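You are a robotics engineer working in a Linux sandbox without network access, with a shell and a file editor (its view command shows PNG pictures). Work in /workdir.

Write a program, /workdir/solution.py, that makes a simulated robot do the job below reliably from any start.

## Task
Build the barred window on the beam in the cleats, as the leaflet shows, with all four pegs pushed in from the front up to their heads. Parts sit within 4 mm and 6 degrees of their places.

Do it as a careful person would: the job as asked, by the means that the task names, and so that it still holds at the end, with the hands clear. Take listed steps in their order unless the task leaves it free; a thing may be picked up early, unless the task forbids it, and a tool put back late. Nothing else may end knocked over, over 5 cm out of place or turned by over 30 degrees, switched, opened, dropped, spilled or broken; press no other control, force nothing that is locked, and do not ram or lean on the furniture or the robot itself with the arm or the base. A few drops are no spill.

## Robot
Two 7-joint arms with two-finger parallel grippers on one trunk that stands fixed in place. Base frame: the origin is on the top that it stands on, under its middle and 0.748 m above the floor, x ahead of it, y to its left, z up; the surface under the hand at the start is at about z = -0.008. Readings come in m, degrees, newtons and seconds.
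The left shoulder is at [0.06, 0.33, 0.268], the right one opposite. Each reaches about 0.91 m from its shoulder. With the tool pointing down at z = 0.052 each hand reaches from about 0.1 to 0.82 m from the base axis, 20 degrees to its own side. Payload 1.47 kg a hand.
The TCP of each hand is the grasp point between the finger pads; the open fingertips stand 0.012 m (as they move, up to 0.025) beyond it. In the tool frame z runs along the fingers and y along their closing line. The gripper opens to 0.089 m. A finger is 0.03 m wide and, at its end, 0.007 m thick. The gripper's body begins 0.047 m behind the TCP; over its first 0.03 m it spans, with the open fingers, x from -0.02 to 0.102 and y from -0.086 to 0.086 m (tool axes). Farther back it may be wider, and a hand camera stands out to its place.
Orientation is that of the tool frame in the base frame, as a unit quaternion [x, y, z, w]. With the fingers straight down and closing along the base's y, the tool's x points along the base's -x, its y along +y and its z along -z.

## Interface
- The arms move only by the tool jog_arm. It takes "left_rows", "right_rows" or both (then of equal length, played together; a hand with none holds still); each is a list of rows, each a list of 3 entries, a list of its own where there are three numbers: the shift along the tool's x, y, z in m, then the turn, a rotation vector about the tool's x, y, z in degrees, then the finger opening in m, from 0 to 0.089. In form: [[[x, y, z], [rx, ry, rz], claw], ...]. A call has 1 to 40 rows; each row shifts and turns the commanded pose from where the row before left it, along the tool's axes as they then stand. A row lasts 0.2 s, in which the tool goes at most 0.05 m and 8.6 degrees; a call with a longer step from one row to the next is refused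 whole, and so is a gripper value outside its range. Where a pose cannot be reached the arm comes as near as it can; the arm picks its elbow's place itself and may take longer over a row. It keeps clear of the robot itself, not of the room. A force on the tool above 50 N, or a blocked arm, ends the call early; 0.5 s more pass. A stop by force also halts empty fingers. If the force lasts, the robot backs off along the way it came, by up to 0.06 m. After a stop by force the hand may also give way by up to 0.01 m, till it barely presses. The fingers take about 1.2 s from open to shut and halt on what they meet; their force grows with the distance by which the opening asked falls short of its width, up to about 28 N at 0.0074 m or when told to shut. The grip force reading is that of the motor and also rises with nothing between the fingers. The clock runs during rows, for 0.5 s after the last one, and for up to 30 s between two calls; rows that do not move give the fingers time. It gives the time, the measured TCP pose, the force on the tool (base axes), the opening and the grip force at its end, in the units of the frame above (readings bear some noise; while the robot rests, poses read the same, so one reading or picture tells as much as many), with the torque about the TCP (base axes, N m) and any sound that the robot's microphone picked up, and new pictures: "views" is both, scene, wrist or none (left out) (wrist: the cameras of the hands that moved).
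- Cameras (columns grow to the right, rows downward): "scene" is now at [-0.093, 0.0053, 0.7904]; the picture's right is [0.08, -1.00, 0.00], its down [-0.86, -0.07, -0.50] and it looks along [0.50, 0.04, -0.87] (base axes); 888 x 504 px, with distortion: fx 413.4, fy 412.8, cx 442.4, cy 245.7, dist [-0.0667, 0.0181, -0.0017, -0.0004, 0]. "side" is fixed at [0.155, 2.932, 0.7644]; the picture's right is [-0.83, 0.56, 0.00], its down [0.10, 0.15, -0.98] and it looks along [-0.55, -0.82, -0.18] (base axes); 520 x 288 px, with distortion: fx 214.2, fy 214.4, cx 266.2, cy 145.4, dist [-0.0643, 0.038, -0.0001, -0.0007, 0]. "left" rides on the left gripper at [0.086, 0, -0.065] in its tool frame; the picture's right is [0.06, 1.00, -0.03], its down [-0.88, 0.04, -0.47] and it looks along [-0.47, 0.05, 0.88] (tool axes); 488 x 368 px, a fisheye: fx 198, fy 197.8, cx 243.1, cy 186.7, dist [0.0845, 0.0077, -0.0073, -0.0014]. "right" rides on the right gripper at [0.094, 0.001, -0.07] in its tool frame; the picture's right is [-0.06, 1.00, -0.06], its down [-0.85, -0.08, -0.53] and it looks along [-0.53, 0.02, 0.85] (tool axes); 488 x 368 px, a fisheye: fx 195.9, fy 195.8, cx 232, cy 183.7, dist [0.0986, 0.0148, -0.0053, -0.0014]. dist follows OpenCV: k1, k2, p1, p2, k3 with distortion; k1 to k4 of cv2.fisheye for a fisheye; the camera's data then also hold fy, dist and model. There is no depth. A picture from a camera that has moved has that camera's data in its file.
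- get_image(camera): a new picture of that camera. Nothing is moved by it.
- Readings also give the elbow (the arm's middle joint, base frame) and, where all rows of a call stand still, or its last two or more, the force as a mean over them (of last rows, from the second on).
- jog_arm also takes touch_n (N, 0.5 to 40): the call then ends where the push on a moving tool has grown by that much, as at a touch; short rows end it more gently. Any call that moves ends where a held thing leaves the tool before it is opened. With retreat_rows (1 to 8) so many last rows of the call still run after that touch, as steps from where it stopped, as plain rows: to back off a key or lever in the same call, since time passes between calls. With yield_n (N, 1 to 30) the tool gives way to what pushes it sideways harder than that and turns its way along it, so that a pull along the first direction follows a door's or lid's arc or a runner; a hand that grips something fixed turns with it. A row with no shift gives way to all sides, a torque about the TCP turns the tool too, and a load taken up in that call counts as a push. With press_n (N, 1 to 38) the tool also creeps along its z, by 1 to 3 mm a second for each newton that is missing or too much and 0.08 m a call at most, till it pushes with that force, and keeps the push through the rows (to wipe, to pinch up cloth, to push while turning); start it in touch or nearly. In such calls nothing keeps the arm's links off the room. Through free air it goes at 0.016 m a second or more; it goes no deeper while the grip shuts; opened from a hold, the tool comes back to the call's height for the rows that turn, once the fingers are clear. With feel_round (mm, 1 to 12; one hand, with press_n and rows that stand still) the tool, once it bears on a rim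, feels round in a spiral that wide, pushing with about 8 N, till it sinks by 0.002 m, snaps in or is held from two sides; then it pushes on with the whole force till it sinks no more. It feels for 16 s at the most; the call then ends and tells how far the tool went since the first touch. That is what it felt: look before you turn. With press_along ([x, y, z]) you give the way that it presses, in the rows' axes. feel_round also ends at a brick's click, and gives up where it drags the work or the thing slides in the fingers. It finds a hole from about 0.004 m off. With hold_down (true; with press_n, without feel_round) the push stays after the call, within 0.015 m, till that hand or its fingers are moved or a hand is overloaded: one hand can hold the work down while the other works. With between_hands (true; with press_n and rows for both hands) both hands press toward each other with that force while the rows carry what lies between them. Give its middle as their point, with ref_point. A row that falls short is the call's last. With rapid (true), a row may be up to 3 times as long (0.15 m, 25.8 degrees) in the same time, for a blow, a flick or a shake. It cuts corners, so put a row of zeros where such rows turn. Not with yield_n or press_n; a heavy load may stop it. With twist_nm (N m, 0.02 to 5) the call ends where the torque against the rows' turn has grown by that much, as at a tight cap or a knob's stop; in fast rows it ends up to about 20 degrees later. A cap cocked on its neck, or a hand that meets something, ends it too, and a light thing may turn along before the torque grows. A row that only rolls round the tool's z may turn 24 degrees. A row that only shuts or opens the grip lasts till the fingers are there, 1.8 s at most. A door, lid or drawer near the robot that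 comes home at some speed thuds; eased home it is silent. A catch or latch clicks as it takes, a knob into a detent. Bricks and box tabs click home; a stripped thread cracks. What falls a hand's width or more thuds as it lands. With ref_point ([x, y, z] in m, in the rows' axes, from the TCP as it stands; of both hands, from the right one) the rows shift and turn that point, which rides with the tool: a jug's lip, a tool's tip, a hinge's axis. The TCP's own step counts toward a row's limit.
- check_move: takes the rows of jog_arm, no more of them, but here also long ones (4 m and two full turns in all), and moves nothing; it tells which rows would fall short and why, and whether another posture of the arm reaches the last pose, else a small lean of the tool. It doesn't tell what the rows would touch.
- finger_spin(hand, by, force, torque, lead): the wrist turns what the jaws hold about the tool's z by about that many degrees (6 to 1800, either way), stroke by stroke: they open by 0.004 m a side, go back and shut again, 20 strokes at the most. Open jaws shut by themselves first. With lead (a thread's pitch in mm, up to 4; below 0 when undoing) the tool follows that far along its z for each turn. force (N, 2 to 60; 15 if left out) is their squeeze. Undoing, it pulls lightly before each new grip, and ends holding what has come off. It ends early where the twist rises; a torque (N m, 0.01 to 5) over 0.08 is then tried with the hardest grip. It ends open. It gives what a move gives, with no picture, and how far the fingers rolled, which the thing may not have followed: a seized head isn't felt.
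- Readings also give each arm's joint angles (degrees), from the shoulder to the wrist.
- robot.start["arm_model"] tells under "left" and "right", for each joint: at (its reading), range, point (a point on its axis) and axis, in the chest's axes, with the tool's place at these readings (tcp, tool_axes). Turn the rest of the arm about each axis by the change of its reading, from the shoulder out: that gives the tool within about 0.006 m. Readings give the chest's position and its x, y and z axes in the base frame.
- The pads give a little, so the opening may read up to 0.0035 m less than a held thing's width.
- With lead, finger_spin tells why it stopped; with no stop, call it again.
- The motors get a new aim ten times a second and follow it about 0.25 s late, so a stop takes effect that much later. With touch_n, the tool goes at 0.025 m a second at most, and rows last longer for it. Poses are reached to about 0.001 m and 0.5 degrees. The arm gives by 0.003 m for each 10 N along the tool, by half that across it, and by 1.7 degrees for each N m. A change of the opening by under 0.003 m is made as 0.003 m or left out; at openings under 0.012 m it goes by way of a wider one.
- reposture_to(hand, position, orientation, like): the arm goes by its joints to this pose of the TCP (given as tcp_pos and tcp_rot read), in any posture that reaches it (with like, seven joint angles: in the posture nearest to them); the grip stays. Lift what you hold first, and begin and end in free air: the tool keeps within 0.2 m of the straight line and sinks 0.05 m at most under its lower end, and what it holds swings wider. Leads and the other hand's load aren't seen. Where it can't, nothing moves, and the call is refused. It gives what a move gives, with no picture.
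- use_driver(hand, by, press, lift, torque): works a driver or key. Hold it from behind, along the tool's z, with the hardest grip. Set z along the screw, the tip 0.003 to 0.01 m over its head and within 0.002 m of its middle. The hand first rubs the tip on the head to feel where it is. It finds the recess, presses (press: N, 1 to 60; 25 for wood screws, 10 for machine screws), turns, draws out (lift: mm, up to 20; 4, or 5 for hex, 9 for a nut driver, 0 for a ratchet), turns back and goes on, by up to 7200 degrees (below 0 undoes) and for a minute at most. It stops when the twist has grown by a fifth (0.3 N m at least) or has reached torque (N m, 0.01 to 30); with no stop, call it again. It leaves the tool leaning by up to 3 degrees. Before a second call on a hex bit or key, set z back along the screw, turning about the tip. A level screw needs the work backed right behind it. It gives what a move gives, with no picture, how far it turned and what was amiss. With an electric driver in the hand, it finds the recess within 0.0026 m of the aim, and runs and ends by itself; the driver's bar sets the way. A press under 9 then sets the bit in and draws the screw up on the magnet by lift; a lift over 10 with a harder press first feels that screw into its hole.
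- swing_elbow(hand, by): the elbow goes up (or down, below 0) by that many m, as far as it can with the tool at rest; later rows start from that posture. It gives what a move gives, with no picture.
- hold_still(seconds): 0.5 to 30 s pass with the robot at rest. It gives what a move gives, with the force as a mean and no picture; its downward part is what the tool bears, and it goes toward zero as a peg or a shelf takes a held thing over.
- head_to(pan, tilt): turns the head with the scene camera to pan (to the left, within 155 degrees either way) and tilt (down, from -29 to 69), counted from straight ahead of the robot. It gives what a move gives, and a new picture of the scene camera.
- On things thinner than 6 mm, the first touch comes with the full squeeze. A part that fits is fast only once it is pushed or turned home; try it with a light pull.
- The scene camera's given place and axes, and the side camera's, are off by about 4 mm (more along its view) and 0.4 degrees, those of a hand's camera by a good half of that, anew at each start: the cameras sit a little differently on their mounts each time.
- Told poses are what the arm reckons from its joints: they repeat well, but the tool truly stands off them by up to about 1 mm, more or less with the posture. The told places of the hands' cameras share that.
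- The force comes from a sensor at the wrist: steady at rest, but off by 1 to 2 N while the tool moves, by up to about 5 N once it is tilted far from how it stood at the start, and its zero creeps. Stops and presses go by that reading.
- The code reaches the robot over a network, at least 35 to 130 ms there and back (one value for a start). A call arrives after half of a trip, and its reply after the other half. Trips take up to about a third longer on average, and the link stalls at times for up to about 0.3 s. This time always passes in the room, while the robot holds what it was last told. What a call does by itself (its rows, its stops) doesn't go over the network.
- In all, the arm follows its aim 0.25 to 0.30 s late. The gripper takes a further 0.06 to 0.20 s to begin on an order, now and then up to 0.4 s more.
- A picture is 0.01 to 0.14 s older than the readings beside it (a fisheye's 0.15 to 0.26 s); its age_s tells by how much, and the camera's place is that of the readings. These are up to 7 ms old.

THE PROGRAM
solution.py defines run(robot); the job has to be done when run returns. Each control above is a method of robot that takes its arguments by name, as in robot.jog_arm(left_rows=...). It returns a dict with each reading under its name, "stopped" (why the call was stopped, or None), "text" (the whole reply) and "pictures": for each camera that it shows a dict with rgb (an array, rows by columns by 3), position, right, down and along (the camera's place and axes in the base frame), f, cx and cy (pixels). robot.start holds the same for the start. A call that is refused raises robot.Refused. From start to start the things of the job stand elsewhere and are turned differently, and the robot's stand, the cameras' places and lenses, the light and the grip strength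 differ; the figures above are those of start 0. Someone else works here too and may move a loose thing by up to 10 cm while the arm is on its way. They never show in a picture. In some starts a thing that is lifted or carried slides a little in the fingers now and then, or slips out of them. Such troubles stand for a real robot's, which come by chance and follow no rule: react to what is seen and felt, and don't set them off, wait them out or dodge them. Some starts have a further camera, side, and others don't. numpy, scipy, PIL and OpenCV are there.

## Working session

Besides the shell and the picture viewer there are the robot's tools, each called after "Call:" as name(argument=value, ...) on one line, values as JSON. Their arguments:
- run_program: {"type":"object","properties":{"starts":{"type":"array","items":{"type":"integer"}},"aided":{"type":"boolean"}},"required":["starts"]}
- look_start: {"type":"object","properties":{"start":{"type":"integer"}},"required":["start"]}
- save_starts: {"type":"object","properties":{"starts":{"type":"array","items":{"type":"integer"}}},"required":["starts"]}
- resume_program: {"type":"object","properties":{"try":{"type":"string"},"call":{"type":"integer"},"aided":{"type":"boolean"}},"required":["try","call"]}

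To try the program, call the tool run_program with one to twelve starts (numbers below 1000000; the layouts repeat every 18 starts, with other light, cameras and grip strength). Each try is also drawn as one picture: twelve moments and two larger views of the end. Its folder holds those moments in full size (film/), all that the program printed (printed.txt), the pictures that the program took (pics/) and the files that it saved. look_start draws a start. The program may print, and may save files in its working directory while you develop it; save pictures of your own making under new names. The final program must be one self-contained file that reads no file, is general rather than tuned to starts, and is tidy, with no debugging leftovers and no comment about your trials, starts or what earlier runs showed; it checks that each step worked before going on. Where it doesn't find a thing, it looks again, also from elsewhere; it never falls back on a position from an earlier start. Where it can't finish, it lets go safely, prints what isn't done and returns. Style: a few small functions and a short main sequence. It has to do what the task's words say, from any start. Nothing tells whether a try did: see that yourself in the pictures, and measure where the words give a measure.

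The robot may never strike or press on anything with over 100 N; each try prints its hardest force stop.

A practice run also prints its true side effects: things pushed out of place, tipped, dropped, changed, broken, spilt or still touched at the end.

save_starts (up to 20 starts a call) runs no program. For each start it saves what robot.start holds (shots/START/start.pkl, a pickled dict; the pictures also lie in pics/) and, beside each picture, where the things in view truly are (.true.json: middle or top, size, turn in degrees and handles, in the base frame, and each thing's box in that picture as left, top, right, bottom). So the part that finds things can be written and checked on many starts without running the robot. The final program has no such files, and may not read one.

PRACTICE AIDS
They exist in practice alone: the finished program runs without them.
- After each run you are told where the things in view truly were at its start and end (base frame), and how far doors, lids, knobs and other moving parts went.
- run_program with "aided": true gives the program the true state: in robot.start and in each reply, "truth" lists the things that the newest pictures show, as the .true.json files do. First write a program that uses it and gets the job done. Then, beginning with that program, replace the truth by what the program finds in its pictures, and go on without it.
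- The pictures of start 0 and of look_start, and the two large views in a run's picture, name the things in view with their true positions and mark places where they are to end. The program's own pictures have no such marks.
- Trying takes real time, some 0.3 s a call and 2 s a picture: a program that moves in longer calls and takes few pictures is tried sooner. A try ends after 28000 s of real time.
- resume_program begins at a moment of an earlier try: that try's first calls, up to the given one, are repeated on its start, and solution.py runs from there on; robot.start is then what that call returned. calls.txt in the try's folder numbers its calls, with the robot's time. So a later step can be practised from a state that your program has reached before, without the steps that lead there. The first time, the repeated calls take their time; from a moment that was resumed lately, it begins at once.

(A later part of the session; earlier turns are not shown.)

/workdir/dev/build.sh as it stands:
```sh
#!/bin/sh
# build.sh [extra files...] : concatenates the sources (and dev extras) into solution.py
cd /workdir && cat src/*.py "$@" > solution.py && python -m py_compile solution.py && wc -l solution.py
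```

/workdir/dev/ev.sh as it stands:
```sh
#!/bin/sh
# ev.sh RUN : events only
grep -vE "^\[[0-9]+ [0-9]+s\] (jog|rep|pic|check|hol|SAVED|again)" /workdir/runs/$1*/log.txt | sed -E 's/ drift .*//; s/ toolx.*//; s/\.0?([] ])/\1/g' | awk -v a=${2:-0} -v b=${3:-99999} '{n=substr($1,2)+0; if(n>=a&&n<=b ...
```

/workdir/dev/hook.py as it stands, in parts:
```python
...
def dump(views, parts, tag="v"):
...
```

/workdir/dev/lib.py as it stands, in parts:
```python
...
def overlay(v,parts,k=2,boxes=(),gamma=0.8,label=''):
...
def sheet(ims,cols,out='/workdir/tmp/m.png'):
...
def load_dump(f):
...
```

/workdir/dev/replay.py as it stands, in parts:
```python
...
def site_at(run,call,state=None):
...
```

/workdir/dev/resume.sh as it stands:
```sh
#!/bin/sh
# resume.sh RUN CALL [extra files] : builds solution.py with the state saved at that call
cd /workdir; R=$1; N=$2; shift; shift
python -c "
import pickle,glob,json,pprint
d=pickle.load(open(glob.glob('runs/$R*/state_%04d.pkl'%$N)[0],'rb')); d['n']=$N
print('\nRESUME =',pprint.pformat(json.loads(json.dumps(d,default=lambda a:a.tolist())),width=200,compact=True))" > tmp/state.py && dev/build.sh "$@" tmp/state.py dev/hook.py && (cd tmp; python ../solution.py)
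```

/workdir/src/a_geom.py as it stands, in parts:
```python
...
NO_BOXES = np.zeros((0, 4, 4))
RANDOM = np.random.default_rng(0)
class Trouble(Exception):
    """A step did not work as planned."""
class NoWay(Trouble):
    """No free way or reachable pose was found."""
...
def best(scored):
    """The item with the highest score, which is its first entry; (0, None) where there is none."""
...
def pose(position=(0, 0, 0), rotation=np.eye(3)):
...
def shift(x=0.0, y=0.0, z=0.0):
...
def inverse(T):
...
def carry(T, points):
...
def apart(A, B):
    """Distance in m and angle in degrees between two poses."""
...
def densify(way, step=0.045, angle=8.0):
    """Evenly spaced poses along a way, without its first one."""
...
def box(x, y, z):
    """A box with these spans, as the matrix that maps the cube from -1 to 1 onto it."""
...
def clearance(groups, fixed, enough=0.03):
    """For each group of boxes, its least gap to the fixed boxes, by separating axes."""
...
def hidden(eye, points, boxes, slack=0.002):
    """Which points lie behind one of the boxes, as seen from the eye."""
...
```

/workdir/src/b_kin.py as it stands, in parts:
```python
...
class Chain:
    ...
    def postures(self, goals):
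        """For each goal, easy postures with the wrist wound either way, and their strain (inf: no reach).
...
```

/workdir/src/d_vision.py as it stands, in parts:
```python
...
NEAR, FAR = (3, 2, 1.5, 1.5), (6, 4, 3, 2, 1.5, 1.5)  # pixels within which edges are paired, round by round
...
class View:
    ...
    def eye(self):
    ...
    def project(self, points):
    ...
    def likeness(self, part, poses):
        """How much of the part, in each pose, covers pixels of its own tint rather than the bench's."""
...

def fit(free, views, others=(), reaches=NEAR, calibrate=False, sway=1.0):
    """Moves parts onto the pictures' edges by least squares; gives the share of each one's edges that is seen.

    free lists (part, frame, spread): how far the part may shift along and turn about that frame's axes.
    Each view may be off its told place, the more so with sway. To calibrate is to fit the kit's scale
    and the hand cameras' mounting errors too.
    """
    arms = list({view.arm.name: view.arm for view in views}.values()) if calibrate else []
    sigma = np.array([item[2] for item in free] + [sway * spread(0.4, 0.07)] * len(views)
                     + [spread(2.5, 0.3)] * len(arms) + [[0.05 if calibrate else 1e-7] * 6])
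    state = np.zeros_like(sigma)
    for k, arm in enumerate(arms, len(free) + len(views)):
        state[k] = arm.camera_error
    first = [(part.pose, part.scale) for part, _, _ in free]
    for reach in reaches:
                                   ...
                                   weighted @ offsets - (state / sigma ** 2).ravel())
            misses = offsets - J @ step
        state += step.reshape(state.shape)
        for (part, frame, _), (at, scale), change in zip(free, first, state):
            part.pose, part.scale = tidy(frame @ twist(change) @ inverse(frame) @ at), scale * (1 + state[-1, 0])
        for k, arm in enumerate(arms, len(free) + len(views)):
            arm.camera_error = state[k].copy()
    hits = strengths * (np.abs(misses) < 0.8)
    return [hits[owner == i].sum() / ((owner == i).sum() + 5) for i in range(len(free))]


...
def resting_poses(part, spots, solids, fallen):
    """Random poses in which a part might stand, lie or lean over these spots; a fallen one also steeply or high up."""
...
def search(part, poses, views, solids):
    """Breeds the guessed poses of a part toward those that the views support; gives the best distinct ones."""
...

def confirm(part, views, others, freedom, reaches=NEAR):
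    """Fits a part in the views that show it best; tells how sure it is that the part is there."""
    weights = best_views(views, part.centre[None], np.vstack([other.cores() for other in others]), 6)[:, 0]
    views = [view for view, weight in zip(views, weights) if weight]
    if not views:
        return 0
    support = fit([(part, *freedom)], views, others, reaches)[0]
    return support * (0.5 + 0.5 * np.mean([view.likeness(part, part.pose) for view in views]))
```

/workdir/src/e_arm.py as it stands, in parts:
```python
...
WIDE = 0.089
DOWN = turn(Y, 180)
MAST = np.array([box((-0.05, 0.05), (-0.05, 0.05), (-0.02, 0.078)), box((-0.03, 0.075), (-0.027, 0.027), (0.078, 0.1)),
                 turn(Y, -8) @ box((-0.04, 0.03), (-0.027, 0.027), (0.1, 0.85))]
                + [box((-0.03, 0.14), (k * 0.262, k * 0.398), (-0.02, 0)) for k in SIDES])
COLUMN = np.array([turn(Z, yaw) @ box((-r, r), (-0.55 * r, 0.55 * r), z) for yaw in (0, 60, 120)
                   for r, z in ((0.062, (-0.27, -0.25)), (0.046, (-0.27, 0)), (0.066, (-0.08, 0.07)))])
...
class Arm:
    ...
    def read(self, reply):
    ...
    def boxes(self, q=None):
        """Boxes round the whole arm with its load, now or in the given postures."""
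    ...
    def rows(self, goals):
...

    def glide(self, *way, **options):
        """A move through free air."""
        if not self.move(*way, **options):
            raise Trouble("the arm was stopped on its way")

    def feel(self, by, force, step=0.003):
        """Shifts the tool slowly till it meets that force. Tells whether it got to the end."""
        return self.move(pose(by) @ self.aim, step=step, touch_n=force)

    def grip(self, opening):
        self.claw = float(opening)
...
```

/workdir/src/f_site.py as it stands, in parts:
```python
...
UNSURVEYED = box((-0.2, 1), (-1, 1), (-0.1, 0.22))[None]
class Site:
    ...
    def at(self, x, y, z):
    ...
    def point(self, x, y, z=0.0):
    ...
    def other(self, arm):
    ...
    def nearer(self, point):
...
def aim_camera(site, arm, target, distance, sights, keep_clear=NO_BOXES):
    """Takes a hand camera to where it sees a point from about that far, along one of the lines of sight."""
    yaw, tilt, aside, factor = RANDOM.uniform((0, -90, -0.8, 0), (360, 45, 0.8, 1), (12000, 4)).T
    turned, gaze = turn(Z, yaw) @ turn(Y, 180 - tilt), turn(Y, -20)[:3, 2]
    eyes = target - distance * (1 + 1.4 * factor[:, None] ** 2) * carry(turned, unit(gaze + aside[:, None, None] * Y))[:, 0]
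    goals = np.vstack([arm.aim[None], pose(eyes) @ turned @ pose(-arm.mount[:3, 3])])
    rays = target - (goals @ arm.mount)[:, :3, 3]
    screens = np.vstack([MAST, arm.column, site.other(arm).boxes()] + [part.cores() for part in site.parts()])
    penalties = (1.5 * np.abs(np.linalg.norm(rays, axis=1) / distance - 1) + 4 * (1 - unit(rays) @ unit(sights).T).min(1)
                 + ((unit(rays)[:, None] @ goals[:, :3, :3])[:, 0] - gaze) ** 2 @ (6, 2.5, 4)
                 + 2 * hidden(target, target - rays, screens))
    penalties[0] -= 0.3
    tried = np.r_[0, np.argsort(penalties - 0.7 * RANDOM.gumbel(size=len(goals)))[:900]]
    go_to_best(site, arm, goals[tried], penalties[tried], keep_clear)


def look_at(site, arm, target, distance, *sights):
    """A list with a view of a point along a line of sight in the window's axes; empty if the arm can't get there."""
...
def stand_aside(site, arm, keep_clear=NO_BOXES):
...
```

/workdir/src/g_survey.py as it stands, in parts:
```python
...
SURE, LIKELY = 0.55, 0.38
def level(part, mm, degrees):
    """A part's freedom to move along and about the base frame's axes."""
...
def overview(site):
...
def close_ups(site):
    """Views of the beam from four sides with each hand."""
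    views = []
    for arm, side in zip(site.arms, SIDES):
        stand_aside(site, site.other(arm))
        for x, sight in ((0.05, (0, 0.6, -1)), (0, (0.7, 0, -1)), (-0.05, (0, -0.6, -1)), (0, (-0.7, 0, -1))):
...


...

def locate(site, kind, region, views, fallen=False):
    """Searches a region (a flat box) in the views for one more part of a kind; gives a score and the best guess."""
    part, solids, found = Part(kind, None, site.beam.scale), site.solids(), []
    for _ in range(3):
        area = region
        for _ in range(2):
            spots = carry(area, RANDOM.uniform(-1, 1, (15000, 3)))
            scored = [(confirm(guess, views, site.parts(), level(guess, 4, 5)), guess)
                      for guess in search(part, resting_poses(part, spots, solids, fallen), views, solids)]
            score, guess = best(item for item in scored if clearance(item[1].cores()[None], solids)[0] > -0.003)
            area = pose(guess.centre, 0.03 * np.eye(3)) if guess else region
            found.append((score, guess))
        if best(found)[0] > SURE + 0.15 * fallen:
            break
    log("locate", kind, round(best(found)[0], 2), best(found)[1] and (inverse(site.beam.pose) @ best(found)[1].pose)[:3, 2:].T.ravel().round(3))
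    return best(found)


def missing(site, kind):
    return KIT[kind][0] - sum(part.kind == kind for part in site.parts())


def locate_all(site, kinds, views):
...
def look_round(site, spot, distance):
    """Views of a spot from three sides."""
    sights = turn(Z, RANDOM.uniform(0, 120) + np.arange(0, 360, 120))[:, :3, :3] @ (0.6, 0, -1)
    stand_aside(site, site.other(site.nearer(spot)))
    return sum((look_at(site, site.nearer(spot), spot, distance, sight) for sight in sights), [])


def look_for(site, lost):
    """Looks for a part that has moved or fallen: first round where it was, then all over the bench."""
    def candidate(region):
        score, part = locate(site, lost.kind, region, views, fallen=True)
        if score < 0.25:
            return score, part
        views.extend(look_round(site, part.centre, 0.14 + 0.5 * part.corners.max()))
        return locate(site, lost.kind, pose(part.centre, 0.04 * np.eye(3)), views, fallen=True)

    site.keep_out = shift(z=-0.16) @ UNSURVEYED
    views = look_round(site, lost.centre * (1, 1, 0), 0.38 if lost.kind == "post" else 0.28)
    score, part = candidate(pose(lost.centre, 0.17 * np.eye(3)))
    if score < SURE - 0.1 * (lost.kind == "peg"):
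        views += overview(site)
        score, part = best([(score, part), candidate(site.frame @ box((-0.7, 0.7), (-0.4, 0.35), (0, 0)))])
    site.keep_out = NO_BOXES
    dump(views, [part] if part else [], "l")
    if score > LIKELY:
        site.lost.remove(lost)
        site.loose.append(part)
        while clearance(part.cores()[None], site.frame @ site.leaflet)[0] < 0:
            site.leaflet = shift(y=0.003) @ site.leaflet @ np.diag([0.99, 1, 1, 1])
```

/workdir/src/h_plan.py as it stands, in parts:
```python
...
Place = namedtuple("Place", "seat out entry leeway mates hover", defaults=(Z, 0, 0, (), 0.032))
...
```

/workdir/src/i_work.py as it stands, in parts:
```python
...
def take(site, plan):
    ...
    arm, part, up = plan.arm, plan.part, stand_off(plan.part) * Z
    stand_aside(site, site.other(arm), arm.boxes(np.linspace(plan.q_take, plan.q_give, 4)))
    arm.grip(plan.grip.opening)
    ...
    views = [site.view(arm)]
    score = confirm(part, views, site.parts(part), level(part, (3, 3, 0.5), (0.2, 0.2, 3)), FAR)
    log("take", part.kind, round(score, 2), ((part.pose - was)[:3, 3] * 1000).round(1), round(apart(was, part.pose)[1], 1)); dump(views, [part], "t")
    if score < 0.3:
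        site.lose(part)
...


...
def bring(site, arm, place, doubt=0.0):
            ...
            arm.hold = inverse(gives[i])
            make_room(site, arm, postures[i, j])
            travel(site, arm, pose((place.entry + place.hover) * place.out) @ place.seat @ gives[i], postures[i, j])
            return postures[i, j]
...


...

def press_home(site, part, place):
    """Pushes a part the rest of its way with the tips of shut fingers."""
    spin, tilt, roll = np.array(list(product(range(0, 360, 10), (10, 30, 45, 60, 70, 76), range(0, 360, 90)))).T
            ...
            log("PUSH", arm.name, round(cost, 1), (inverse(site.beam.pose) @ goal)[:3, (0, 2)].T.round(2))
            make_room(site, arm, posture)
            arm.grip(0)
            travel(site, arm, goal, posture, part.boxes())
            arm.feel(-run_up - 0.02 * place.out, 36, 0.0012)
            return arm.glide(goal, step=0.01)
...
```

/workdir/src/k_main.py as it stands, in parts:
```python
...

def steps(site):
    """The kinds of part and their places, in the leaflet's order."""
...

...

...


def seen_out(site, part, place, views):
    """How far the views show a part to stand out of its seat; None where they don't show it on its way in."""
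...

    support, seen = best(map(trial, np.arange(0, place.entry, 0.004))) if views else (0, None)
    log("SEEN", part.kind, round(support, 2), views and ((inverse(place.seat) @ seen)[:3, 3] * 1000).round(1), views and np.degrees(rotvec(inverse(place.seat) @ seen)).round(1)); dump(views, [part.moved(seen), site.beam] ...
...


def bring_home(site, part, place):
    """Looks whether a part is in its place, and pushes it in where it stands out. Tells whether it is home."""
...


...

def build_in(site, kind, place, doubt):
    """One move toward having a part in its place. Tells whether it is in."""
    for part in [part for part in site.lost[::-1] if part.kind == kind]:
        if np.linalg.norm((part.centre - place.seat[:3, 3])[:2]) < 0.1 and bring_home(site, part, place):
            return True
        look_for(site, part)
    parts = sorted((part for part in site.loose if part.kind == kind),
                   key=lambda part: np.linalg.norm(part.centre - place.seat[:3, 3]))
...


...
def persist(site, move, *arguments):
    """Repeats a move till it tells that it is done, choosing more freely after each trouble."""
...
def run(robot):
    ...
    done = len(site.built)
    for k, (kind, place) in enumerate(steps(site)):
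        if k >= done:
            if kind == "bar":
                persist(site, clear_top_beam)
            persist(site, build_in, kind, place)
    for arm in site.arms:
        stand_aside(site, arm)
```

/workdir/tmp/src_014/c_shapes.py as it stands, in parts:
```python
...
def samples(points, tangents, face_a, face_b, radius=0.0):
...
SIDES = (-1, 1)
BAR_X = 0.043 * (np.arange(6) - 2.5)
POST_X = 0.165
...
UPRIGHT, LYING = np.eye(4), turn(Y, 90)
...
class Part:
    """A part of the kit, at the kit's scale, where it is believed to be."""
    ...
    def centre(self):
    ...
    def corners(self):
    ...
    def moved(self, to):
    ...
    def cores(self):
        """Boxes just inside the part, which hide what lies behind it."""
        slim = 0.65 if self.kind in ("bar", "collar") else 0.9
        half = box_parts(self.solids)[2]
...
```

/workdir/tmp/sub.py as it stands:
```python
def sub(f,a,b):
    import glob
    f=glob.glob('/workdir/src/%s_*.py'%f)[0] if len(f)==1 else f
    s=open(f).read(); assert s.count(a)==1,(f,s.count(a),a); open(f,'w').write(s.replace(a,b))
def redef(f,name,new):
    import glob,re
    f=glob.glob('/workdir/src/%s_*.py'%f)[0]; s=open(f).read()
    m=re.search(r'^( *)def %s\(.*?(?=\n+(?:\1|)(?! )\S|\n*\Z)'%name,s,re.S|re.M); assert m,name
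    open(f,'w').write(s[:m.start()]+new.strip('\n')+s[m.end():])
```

```bash
cd /workdir && cp -r src tmp/src_018 && cat > tmp/e20.py <<'EOF'
exec(open('/workdir/tmp/sub.py').read())
redef('e','move','''
    def move(self, *way, step=0.045, rest=0, **touch):
        """Takes the tool along a way, then rests for so many rows. Tells whether nothing stopped it."""
        goals = densify([self.aim, *way, *way[-1:] * rest], step)
        for chunk in np.array_split(goals, (len(goals) + 39) // 40):
            reply = self.robot.jog_arm(**{f"{self.name}_rows": self.rows(chunk)}, **touch)
            self.read(reply)
            distance, degrees = (0, 0) if touch and not reply["stopped"] else apart(self.pose, chunk[-1])
            kept_turn = degrees < 1.5 and (not reply["stopped"] or apart(self.aim, chunk[-1])[1] < 0.01)
            self.aim = pose((self.pose if reply["stopped"] or distance > 0.003 else chunk[-1])[:3, 3],
                            (chunk[-1] if kept_turn else self.pose)[:3, :3])
            if reply["stopped"] or distance > 0.02 or degrees > 5:
                return False
        return True
''')
redef('e','glide','''
    def glide(self, *way, **options):
        """A move through free air, with one correction if it ends a little off."""
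        if not (self.move(*way, **options) and (np.allclose(self.aim, way[-1]) or self.move(way[-1], **options))):
            raise Trouble("the arm was stopped on its way")
''')
redef('e','feel','''
    def feel(self, by, force, step=0.003):
        """Shifts the tool slowly, in one call, till it meets that force. Tells whether it got to the end."""
        return self.move(pose(by) @ self.aim, step=max(step, np.linalg.norm(by) / 39), touch_n=force)
''')
# evidence
sub('d','def fit(free, views, others=(), reaches=NEAR, calibrate=False, sway=1.0):','def fit(free, views, others=(), reaches=NEAR, calibrate=False, sway=1.0, evidence=0):')
sub('d','''    and the hand cameras' mounting errors too.
''','''    and the hand cameras' mounting errors too. A share is taken of at least evidence edge samples.
''')
sub('d','/ ((owner == i).sum() + 5) for','/ max((owner == i).sum() + 5, evidence) for')
sub('d','def confirm(part, views, others, freedom, reaches=NEAR):','def confirm(part, views, others, freedom, **options):')
sub('d','views, others, reaches)[0]\n    return support','views, others, **options)[0]\n    return support')
sub('g','''            scored = [(confirm(guess, views, site.parts(), level(guess, 4, 5)), guess)''','''            scored = [(confirm(guess, views, site.parts(), level(guess, 4, 5), evidence=1.2 * len(part.edges)), guess)''')
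sub('i','(0.2, 0.2, 3)), FAR)','(0.2, 0.2, 3)), reaches=FAR)')
sub('i','if score < 0.3:','if score < (0.2 if part.kind == "peg" else 0.33):')
sub('i','stand_aside(site, site.other(arm), arm.boxes(np.linspace(plan.q_take, plan.q_give, 4)))','make_room(site, arm, arm.boxes(np.linspace(plan.q_take, plan.q_give, 4)))')
redef('f','make_room','''
def make_room(site, arm, needed=NO_BOXES):
    """Takes the other arm aside, clear of the space that this one needs. If this one hems it in, it goes first."""
    try:
        stand_aside(site, site.other(arm), needed)
    except NoWay:
        stand_aside(site, arm)
        stand_aside(site, site.other(arm), needed)
''')
sub('i','''            make_room(site, arm, postures[i, j])
''','''            needed = arm.boxes(np.linspace(arm.q, postures[i, j], 4))
            if clearance(site.other(arm).boxes()[None, len(COLUMN):], needed)[0] < 0.03:
                make_room(site, arm, needed)
''')
sub('i','make_room(site, arm, posture)\n','make_room(site, arm, arm.boxes(posture[None]))\n')
sub('g','stand_aside(site, site.other(arm))','make_room(site, arm)')
sub('g','stand_aside(site, site.other(site.nearer(spot)))','make_room(site, site.nearer(spot))')
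sub('f','''                 + 2 * hidden(target, target - rays, screens))
''','''                 + sum(hidden(target + aside, target - rays, screens) for aside in (0.012 * Y, 0 * Y, -0.012 * Y)))
''')
sub('i','def press_home(site, part, place):\n    """Pushes a part the rest of its way with the tips of shut fingers."""','def press_home(site, part, place, force):\n    """Pushes a part the rest of its way with the tips of shut fingers, with about that force at most."""')
sub('i','arm.feel(-run_up - 0.02 * place.out, 36, 0.0012)','arm.feel(-run_up - GIVE * force * place.out, force, 0.001)')
sub('e','DOWN = turn','GIVE = 0.0009  # how far an arm may lag for each newton that it pushes with\nDOWN = turn')
s=open('/workdir/src/k_main.py').read()
i,j=s.index('def steps(site)'),s.index('def seen_out')
s=s[:i]+'''Step = namedtuple("Step", "kind x z entry leeway reach")  # reach: how far off the part's mates stand
STEPS = [*(Step("post", side * POST_X, 0.115, 0.03, 0, 0) for side in SIDES),
         *(Step("bar", x, 0.115, 0.021, 0, 0) for x in BAR_X[::-1]),
         *(Step("collar", x, 0.062, 0.171, 0.138, 0.02) for x in BAR_X[[0, -1]]),
         Step("strap", 0, 0.087, 0.127, 0.088, 0.13),
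         *(Step("collar", x, 0.112, 0.121, 0.088, 0.02) for x in BAR_X[[0, -1]]),
         Step("strap", 0, 0.137, 0.077, 0.038, 0.13),
         Step("top beam", 0, 0.21, 0.03, 0, 0.2),
         *(Step("peg", side * POST_X, z, 0.048, 0.034, z) for z, side in product((0.024, 0.206), SIDES))]


def place_of(site, step):
    """Pegs come from the front, all else from above."""
    y, out, hover, kinds = ((-0.033, -site.beam.pose[:3, 1], 0.009, ["top beam"]) if step.kind == "peg"
                            else (0, Z, 0.032, ["bar", "post"]))
    mates = [part for part in site.built
             if part.kind in kinds and np.linalg.norm((part.centre - site.point(step.x, 0))[:2]) < step.reach]
    return Place(site.at(step.x, y, step.z), out, step.entry * site.beam.scale, step.leeway * site.beam.scale, mates, hover)


def follow_board(site, views):
    """Sees whether a push has slid the board, and if so, notes where all that is on it has gone."""
    def trial(back):
        beam = site.beam.moved(site.at(0, back, 0))
        return fit([(beam, *level(beam, (6, 6, 0), (0, 0, 2)))], views, site.parts(site.beam), (9, *FAR))[0] - back, beam

    support, beam = best(map(trial, (0, 0.007, 0.014)))
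    slid = beam.pose @ inverse(site.beam.pose)
    log("BOARD", round(support, 2), ((inverse(site.beam.pose) @ beam.pose)[:2, 3] * 1000).round(1), round(apart(slid, UPRIGHT)[1], 2))
    if support > 0.5 and np.abs(carry(beam.pose - site.beam.pose, beam.corners)).max() > 0.0025:
        for part in site.parts() + site.lost:
            part.pose = slid @ part.pose


'''+s[j:]
open('/workdir/src/k_main.py','w').write(s)
redef('k','bring_home','''
def bring_home(site, part, step):
    """Looks whether a part is in its place, and pushes it in where it stands out. Tells whether it is home."""
    for force in (13, 20, 28, 38, None):
        views = []
        for arm, side in zip(site.arms, SIDES):
            views += look_at(site, arm, place_of(site, step).seat[:3, 3], 0.15 + 0.5 * part.corners.max(),
                             (-0.6 * side, 1, -0.7), (-0.6 * side, -1, -0.7))
        if not views:
            raise NoWay(f"the {part.kind} can't be looked at")
        if part.kind == "peg":
            follow_board(site, views)
        place = place_of(site, step)
        out = seen_out(site, part, place, views)
        if out is None:
            return False
        if out < 0.0025:
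            site.lost.remove(part)
            site.built.append(part.moved(place.seat))
            return True
        if force:
            press_home(site, part, place, force)
    raise Trouble(f"a {part.kind} won't go home")
''')
sub('k',' if views else (0, None)','')
sub('k','''def build_in(site, kind, place, doubt):
    """One move toward having a part in its place. Tells whether it is in."""
''','''def build_in(site, step, doubt):
    """One move toward having a part in its place. Tells whether it is in."""
    kind = step.kind
''')
sub('k','''        if np.linalg.norm((part.centre - place.seat[:3, 3])[:2]) < 0.1 and bring_home(site, part, place):
            return True
        look_for(site, part)
''','''        if np.linalg.norm((part.centre - site.point(step.x, 0))[:2]) < 0.1 and bring_home(site, part, step):
            return True
        look_for(site, part)
    place = place_of(site, step)
''')
sub('k','''    for k, (kind, place) in enumerate(steps(site)):
        if k >= done:
            if kind == "bar":
                persist(site, clear_top_beam)
            persist(site, build_in, kind, place)
    for arm in site.arms:
        stand_aside(site, arm)''','''    for step in STEPS[done:]:
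        if step.kind == "bar":
            persist(site, clear_top_beam)
        persist(site, build_in, step)
    for arm in site.arms:
        make_room(site, arm)''')
EOF
python tmp/e20.py && dev/resume.sh 014_start31 604
cat > tmp/r2.py <<'EOF'
exec(open('/workdir/dev/replay.py').read())
log=print
site=site_at('017',657)
for f,c,n in (('l_0701',(0.04,-0.08),3),('l_0797',(0.04,-0.08),3)):
    views,parts,allp,tools=load_dump('runs/017_start31/%s.pkl'%f)
    site.loose,site.built=[],allp[1:]
    t=time.time(); locate(site,'peg',pose(carry(site.beam.pose,np.array([[*c,0]]))[0],0.17*np.eye(3)),views[:n],True); print(time.time()-t)
EOF
OMP_NUM_THREADS=1 python tmp/r2.py
```

```text
1740 solution.py
locate peg 0.41 [-0.42   0.082 -0.904  0.177  0.035  0.054]
3.1681268215179443
locate peg 0.46 [-0.657 -0.605  0.45   0.043 -0.066  0.011]
3.367863416671753
```

```bash
cd /workdir && cat > tmp/r2.py <<'EOF'
exec(open('/workdir/dev/replay.py').read())
log=print
site=site_at('017',657)
views,parts,allp,tools=load_dump('runs/017_start31/l_0701.pkl')
pegs=[p for p in site.loose]
for p in pegs:
    print((inverse(site.beam.pose)@p.pose)[:3,3].round(3),confirm(p,views[:2],site.parts(p),level(p,4,5),reaches=FAR),[round(float(v.likeness(p,p.pose)),2) for v in views])
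ims=[]
for v in (views[0],views[1],views[4]):
    uv=v.project(np.mean([p.centre for p in pegs],0)[None])[0][0]
    for ps in ([],pegs):
        im=cv2.rotate(overlay(v,ps,4),cv2.ROTATE_180); ims.append(cv2.getRectSubPix(im,(560,400),tuple(map(float,uv*4))))
sheet(ims,2)
EOF
OMP_NUM_THREADS=1 python tmp/r2.py
```

```text
[-0.049 -0.092  0.007] 0.38920997203917473 [0.59, 0.42, 0.48, 0.0, 0.72, 0.23]
[ 0.081 -0.096  0.008] 0.5666488512748715 [0.71, 0.64, 0.3, 0.81, 0.73, 0.23]
[ 0.04  -0.08   0.008] 0.4486298995486259 [0.56, 0.17, 0.62, 0.82, 0.7, 0.24]
```

View /workdir/tmp/m.png

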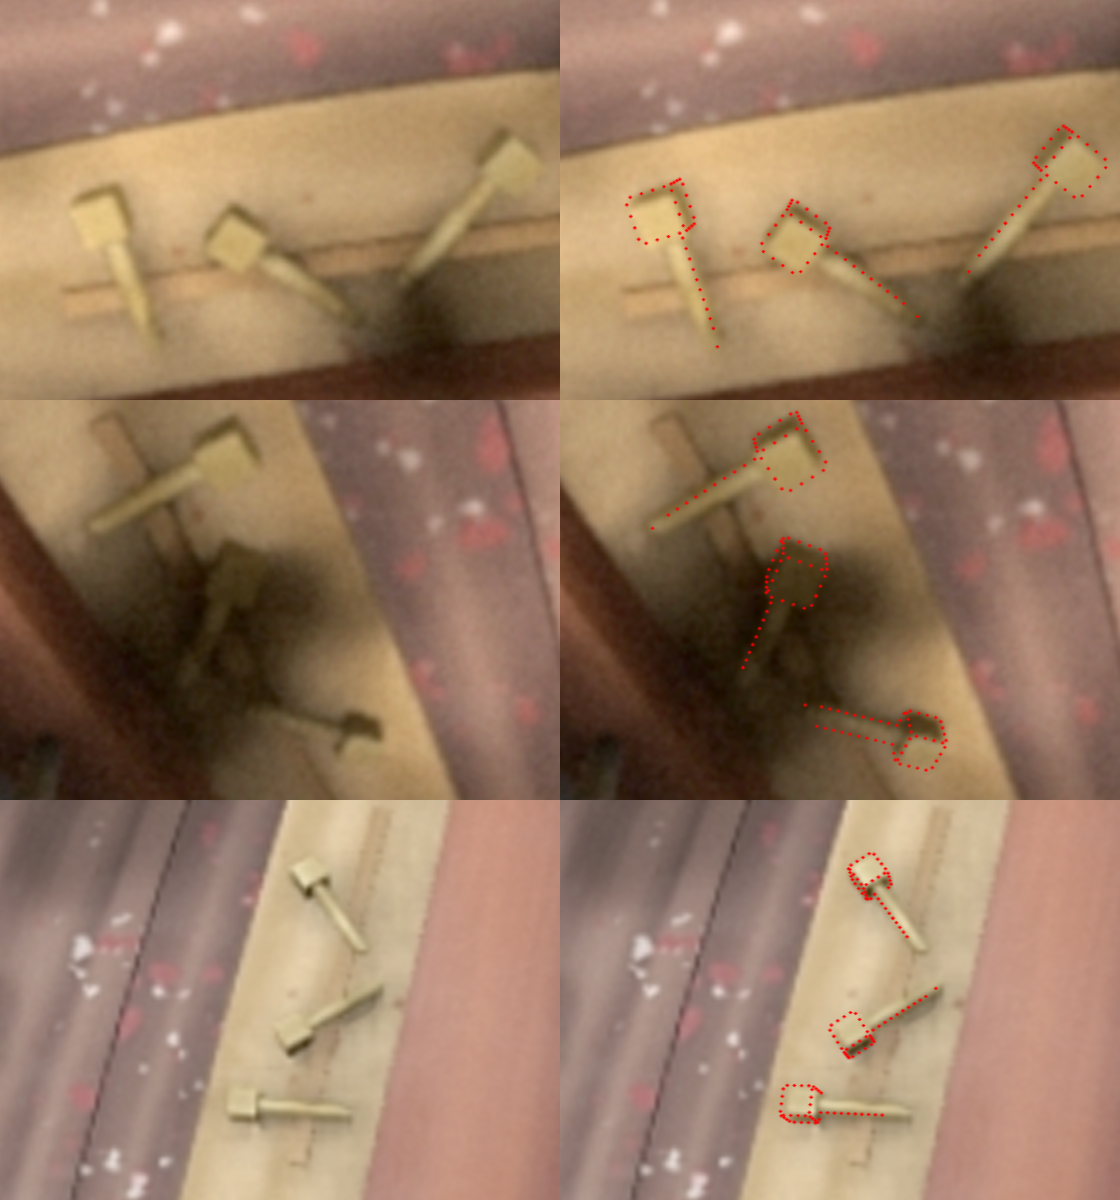

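```bash
cd /workdir && cat > tmp/e21.py <<'EOF'
exec(open('/workdir/tmp/sub.py').read())
sub('c','if self.kind in ("bar", "collar") else 0.9','if self.kind in ("bar", "collar", "peg") else 0.9')
redef('g','locate','''
def locate(site, kind, region, views, fallen=False):
    """Searches a region (a flat box) in the views for one more part of a kind; gives a score and the best guess."""
    def trial(guess):
        score = confirm(guess, views, site.parts(), level(guess, 4, 5), evidence=1.2 * len(part.edges))
        perch = carry(guess.pose, part.corners)[:, 2].min() - site.beam.centre[2]
        return (score - np.clip(3 * (perch - 0.015), 0, 0.1)) * (clearance(guess.cores()[None], solids)[0] > -0.003), guess

    part, found = Part(kind, None, site.beam.scale), []
    solids = np.vstack([site.solids(), MAST] + [arm.column for arm in site.arms])
    for _ in range(3):
        area = region
        for _ in range(2):
            spots = carry(area, RANDOM.uniform(-1, 1, (18000, 3)) * RANDOM.choice([1, 1, 1, 1, 0.2], (18000, 1)))
            score, guess = best(map(trial, search(part, resting_poses(part, spots, solids, fallen), views, solids)))
            area = pose(guess.centre, 0.03 * np.eye(3)) if guess else region
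            found.append((score, guess))
        if best(found)[0] > SURE + 0.15 * fallen:
            break
    log("locate", kind, round(best(found)[0], 2), best(found)[1] and (inverse(site.beam.pose) @ best(found)[1].pose)[:3, 2:].T.ravel().round(3))
    return best(found)
''')
redef('g','look_for','''
def look_for(site, lost):
    """Looks for a part that has moved or fallen: first round where it was, then all over the bench."""
    near, anywhere = pose(lost.centre, 0.17 * np.eye(3)), site.frame @ box((-0.7, 0.7), (-0.4, 0.35), (0, 0))
    site.keep_out = shift(z=-0.16) @ UNSURVEYED
    views, found = look_round(site, lost.centre * (1, 1, 0), 0.2 + 1.5 * min(lost.corners.max(), 0.12)), []
    for attempt, region in enumerate((near, near, anywhere, anywhere)):
        if attempt == 2:
            views += overview(site)
        score, part = locate(site, lost.kind, region, views, fallen=True)
        if score > 0.22:
            views += look_round(site, part.centre, 0.13 + 0.5 * part.corners.max())
            found.append(locate(site, lost.kind, pose(part.centre, 0.04 * np.eye(3)), views, fallen=True))
        if best(found)[0] > SURE - 0.1 * (lost.kind == "peg"):
            break
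    site.keep_out, (score, part) = NO_BOXES, best(found)
    dump(views, [part] if part else [], "l")
    if score > LIKELY:
        site.lost.remove(lost)
        site.loose.append(part)
        while clearance(part.cores()[None], site.frame @ site.leaflet)[0] < 0:
            site.leaflet = shift(y=0.003) @ site.leaflet @ np.diag([0.99, 1, 1, 1])
''')
EOF
python tmp/e21.py; cat > tmp/r2.py <<'EOF'
exec(open('/workdir/dev/replay.py').read())
log=print
site=site_at('017',657)
for f,c,n in (('l_0701',(0.04,-0.08),3),('l_0701',(0.1,-0.08),6),('l_0797',(0.04,-0.08),3),('l_0841',(0.1,-0.08),6)):
    views,parts,allp,tools=load_dump('runs/017_start31/%s.pkl'%f)
    site.loose,site.built=[],allp[1:]
    t=time.time(); locate(site,'peg',pose(carry(site.beam.pose,np.array([[*c,0]]))[0],0.17*np.eye(3)),views[:n],True); print(time.time()-t)
for f in 'c_0645 c_0657 c_0740 c_0760 c_0807 c_0862 c_0968'.split():
    site=site_at('017',657); views,parts,allp,tools=load_dump('runs/017_start31/%s.pkl'%f)
    follow_board(site,views); seen_out(site,parts[0],place_of(site,STEPS[15+(f>'c_07')]),views)
EOF
OMP_NUM_THREADS=1 python tmp/r2.py
```

```text
locate peg 0.43 [ 0.051 -0.052  0.997  0.04  -0.08   0.007]
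4.2087485790252686
locate peg 0.48 [ 0.719  0.695 -0.021  0.04  -0.08   0.008]
6.094501256942749
locate peg 0.57 [-0.043  0.085 -0.995  0.044 -0.063  0.008]
3.5786521434783936
locate peg 0.49 [-0.007  0.023 -1.     0.044 -0.063  0.008]
5.151179075241089
BOARD 0.64 [-0.3  0.5] 0.05
SEEN peg 0.54 [ -0.5 -29.5   1.5] [-1.2 -0.2  1. ]
BOARD 0.72 [-0.6  1. ] 0.02
SEEN peg 0.74 [-0.3  0.2  0.2] [ 0.6 -0.1  0.2]
BOARD 0.72 [-0.6  0.5] 0.09
SEEN peg 0.71 [  0.1 -21.7   0.6] [ 0.4 -2.3 -0.1]
BOARD 0.67 [ 1.  16.8] 2.02
SEEN peg 0.74 [ 0.3  0.1 -0.3] [ 0.9 -1.5  0.2]
BOARD 0.56 [ 0.7 16.7] 1.78
SEEN peg 0.78 [ 0.5  0.4 -0.2] [ 0.9 -1.9 -0.5]
BOARD 0.48 [ 0.6 15.2] 1.75
SEEN peg 0.27 [-2.3 -1.8  2.9] [-0.7 -0.2  0.6]
BOARD 0.59 [ 0.2 16. ] 2.08
SEEN peg 0.79 [ 0.4 -0.4  0.3] [-0.1 -0.9  0.1]
```

```bash
cd /workdir && sed -i 's/if support > 0.5 and np.abs(carry/if support > 0.45 and np.abs(carry/' src/k_main.py && dev/resume.sh 014_start31 604
```

```text
1743 solution.py
```

Call:
resume_program(try="014_start31", call=604)

```text
start 31: the program ran to its end; ended at 3715 s after 1670 calls; force stops 3, the hardest at 88 N; side effects: none; picture: runs/019_start31/film.png
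truly, at the start (base frame, m): teak window post middle [0.378, -0.187, 0.1], turned 20.0 degrees; teak window post middle [0.42, -0.308, 0.1], turned -53.0 degrees; grey window bar middle [0.316, 0.427, 0.095], turned -161.0 degrees; grey window bar middle [0.377, 0.421, 0.095], turned -30.0 degrees; grey window bar middle [0.438, 0.414, 0.095], turned 152.0 degrees; grey window bar middle [0.309, 0.362, 0.095], turned -140.0 degrees; grey window bar middle [0.37, 0.355, 0.095], turned 148.0 degrees; grey window bar middle [0.431, 0.349, 0.095], turned 51.0 degrees; black bar collar middle [0.112, -0.12, 0.013], turned -4.0 degrees; black bar collar middle [0.214, -0.106, 0.021], turned -131.0 degrees; black tie strap middle [0.508, 0.184, 0.016], turned 86.0 degrees; black bar collar middle [0.229, -0.331, 0.021], turned -146.0 degrees; black bar collar middle [0.287, -0.275, 0.021], turned 80.0 degrees; black tie strap middle [0.481, -0.1, 0.016], turned -98.0 degrees; teak top beam middle [0.417, 0.061, 0.019], turned 87.0 degrees; bamboo peg middle [0.278, 0.156, 0.008], turned -93.0 degrees
truly, at the end (base frame, m): teak window post middle [0.399, 0.216, 0.109], turned 80.0 degrees; teak window post middle [0.345, -0.091, 0.109], turned -100.0 degrees; grey window bar middle [0.383, 0.123, 0.108], turned 154.0 degrees; grey window bar middle [0.376, 0.083, 0.108], turned -120.0 degrees; grey window bar middle [0.39, 0.162, 0.108], turned 125.0 degrees; grey window bar middle [0.362, 0.003, 0.108], turned -145.0 degrees; grey window bar middle [0.369, 0.043, 0.108], turned 35.0 degrees; black bar collar middle [0.355, -0.038, 0.059], turned 56.0 degrees; black bar collar middle [0.39, 0.162, 0.059], turned -86.0 degrees; black tie strap middle [0.372,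 0.062, 0.083], turned 80.0 degrees; black bar collar middle [0.354, -0.038, 0.106], turned -129.0 degrees; black bar collar middle [0.389, 0.163, 0.106], turned 68.0 degrees; black tie strap middle [0.371, 0.063, 0.13], turned -100.0 degrees; teak top beam middle [0.372, 0.063, 0.199], turned 80.0 degrees; bamboo peg middle [0.39, 0.218, 0.024], turned -100.0 degrees; bamboo peg middle [0.342, 0.255, 0.006], turned 166.0 degrees
truly, parts that move: brown kit box lid turns from 90 (shut) to 0 (open) degrees: 0 at the start, 0 to 0 on the way, 0 at the end
Traceback (most recent call last):
  File "solution.py", line 1740, in run
    try: _run(spy)
         ~~~~^^^^^
  File "solution.py", line 1552, in run
    persist(site, build_in, step)
    ~~~~~~~^^^^^^^^^^^^^^^^^^^^^^
  File "solution.py", line 1540, in persist
    raise Trouble("gave up")
<run_path>.Trouble: gave up

calls 2274 robot 3715s real 2804s cpu 672s
```

```bash
cd /workdir && dev/ev.sh 019 | grep -v locate | head -70; grep -n "force\|blocked" runs/019_start31/log.txt | cut -c1-330 | head
```

```text
[607 978s] PLAN peg right cost 2.1 from [-0.09 -0.094 0.007] to [-0.156 -0.031 0.023] tilts 13 14
[619 993s] take peg 0.5 [1.7 0.4 -0] 2.0
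[648 1020s] sight peg 0.73 [] dhold [2.6 0.6 -1] [-0 -1.4 0.1]
[648 1020s] TROUBLE the peg can't be brought to its place as it is held
[657 1039s] PLAN peg right cost 2.3 from [-0.049 -0.092 0.007] to [-0.156 -0.031 0.023] tilts 15 14
[669 1061s] take peg 0.45 [0.9 -0.8 0.1] 2.6
[710 1089s] sight peg 0.72 [] dhold [1.4 -0.3 0] [0.6 -1.2 -0.5]
[713 1096s] out 38.3 of 45 goal 30 20
[736 1119s] sight peg 0.68 [] dhold [0.5 0.1 -0.3] [0.1 0.6 -0.1]
[738 1124s] out 44.7 of 45 goal 30 7
[757 1145s] sight peg 0.73 [] dhold [0.1 0.1 0.4] [0.3 -0.6 0]
[760 1152s] out 37.5 of 45 goal 30 20
[765 1155s] sight peg 0.66 [] dhold [-0.1 0.3 0.5] [-0 -0.4 0.1]
[768 1162s] out 38.3 of 45 goal 30 20
[773 1165s] sight peg 0.72 [] dhold [-2.1 -0.4 1.7] [0.1 -0.7 -1.1]
[776 1172s] out 37.2 of 45 goal 30 20
[777 1174s] TROUBLE a peg would not go in
[783 1185s] PLAN peg right cost 2.4 from [-0.002 0.121 0.008] to [-0.156 -0.031 0.023] tilts 14 14
[792 1202s] take peg 0.5 [-1.4 0.8 0] 0.3
[810 1230s] sight peg 0.68 [] dhold [-2.7 -0.4 0.4] [0.1 4 -0.6]
[813 1232s] sight peg 0.53 [] dhold [0.7 -0 -3.8] [0.1 4.4 -0.1]
[816 1234s] sight peg 0.64 [] dhold [-1.9 0.3 2.7] [0.5 -1.8 1.3]
[818 1239s] out 39.4 of 45 goal 12 7
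[825 1250s] sight peg 0.6 [] dhold [-0.7 -0.9 -0.8] [-0.6 3.4 -0.3]
[828 1252s] sight peg 0.68 [] dhold [1.3 1.3 0.4] [0.3 -3.5 0.7]
[831 1254s] sight peg 0.65 [] dhold [-0.3 0.1 -0.4] [0.2 1.2 0.2]
[833 1262s] out 16.1 of 45 goal 12 7
[842 1277s] BOARD 0.67 [-0.2 0.3] 0.02
[842 1277s] SEEN peg 0.68 [-0.4 -14.6 -1.3] [1.9 -1.6 0.5]
[842 1277s] PUSH right 1.3 [[-0.97 -0 0.24] [-0.17 0.71 -0.69]]
[869 1318s] BOARD 0.65 [-0.6 0.7] 0.02
[869 1318s] SEEN peg 0.77 [-0.4 0.5 -0.4] [0.5 -0.2 0]
[869 1318s] PLAN peg left cost 2.2 from [0.081 -0.096 0.008] to [0.156 -0.031 0.023] tilts 16 14
[881 1338s] take peg 0.37 [-0.6 0 -0] 2.0
[891 1352s] sight peg 0.61 [] dhold [1.4 -0.7 -3.2] [-1.3 4 -0.4]
[894 1354s] sight peg 0.73 [] dhold [-3 0.3 3.8] [-1 -2.3 0.2]
[897 1356s] sight peg 0.71 [] dhold [-0.2 1.5 0.9] [0.8 -1.2 2.1]
[899 1362s] out 26.1 of 45 goal 24 7
[914 1385s] BOARD 0.68 [0.1 0.7] 0.1
[914 1385s] SEEN peg 0.82 [1.4 -27 0.8] [0.4 -0.4 -0.6]
[914 1385s] PUSH right 1.2 [[-0.9 -0 -0.44] [0.38 0.5 -0.78]]
[936 1422s] BOARD 0.73 [-0.6 1.1] 0.02
[936 1422s] SEEN peg 0.73 [0.2 -1 0.5] [0.7 -1.2 -0.1]
[936 1422s] PLAN peg right cost 1.7 from [0.016 -0.174 -0.003] to [-0.156 -0.031 0.195] tilts 0 0
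[945 1436s] take peg 0.58 [0.1 1 -0.2] 1.7
[961 1446s] TROUBLE the peg can't be brought to its place as it is held
[969 1468s] PLAN peg left cost 2.2 from [0.04 -0.08 0.008] to [-0.156 -0.031 0.195] tilts 15 14
[981 1481s] take peg 0.28 [0.6 -0.1 -0] 1.4
[997 1498s] sight peg 0.78 [] dhold [-1.5 1.9 0.3] [-0.2 0.6 1.7]
[1000 1507s] out 19.1 of 45 goal 6 20
[1008 1516s] BOARD 0.65 [-0.4 0.3] 0.02
[1008 1516s] SEEN peg 0.69 [1.8 -33.6 -4.1] [5.6 0.4 1.1]
[1008 1516s] PUSH left 0.3 [[0.69 -0 0.72] [-0.36 0.87 0.35]]
[1032 1557s] BOARD 0.65 [-0.7 0.3] 0.01
[1032 1557s] SEEN peg 0.68 [0.4 -33.4 -2.4] [3.3 -1.2 -0.9]
[1032 1557s] PUSH left 0.4 [[0.79 0.5 -0.35] [-0.46 0.87 0.2]]
[1057 1591s] BOARD 0.69 [-1.1 -0.2] 0.06
[1057 1591s] SEEN peg 0.72 [0.8 -32.3 -2.8] [4.2 -0.3 0.2]
[1057 1591s] PUSH left 0.3 [[-0.69 0 -0.72] [-0.36 0.87 0.35]]
[1071 1629s] BOARD 0.65 [-0.4 -0] 0.05
[1071 1629s] SEEN peg 0.64 [-0 -31.5 -2.8] [3.1 0.5 -0.4]
[1071 1629s] PUSH left 0.3 [[0.56 -0 0.83] [-0.41 0.87 0.28]]
[1097 1673s] BOARD 0.3 [2.9 14] 3.14
[1097 1673s] SEEN peg 0.39 [4.7 -3.4 3.6] [1.6 0.4 -0.2]
[1206 1828s] PLAN peg left cost 2 from [0.025 -0.161 -0.003] to [-0.156 -0.031 0.195] tilts 0 0
[1218 1873s] take peg 0.53 [2 3.1 -0.1] 0.6
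[1231 1890s] sight peg 0.79 [] dhold [0.6 -1 -3.2] [-0.6 -5.3 0.6]
[1235 1893s] sight peg 0.84 [] dhold [0.4 -0.2 -0.6] [-2 0.1 -0.4]
[1238 1895s] sight peg 0.82 [] dhold [0.3 -0.1 0.7] [1 -0 0.2]
[1241 1904s] out 12.5 of 45 goal 9 20
963:[1779 2900s] jog left 21 p [-184.8 85.8 234.3] t45 e [-1.4 2.3 106.4] [-0.3 -0.1 0.1] F [0.1 1.2 1.4] M [-0.05 0. 0.03] w 0.0 q [39 25 -26 88 -1 112 163] stopped in row 19 (left hand): the force on the tool passed its limit at 58 N (the readings are from after the stop); the commanded pose is now the measured one
1019:[1848 3035s] jog left 16 p [-248.7 95.7 141.3] t7 e [4.3 12. 37.4] [0.8 -4.9 -0.6] F [0.1 -0.2 -0.4] M [0.01 0. 0.02] w 0.0 q [-3 -6 5 139 10 48 -115] stopped in row 16 (left hand): the force on the tool passed its limit at 57 N (the readings are from after the stop); the commanded pose is now the measured one
1147:[2016 3277s] jog left 7 p [-209.7 83.7 182.] t23 e [0.2 0.7 58.7] [-0.6 -0.5 0.1] F [-0.1 0.5 2.3] M [-0.05 -0.14 0.04] w 0.0 q [17 5 -2 117 -8 80 161] stopped in row 6 (left hand): the force on the tool passed its limit at 88 N (the readings are from after the stop); the commanded pose is now the measured one
```

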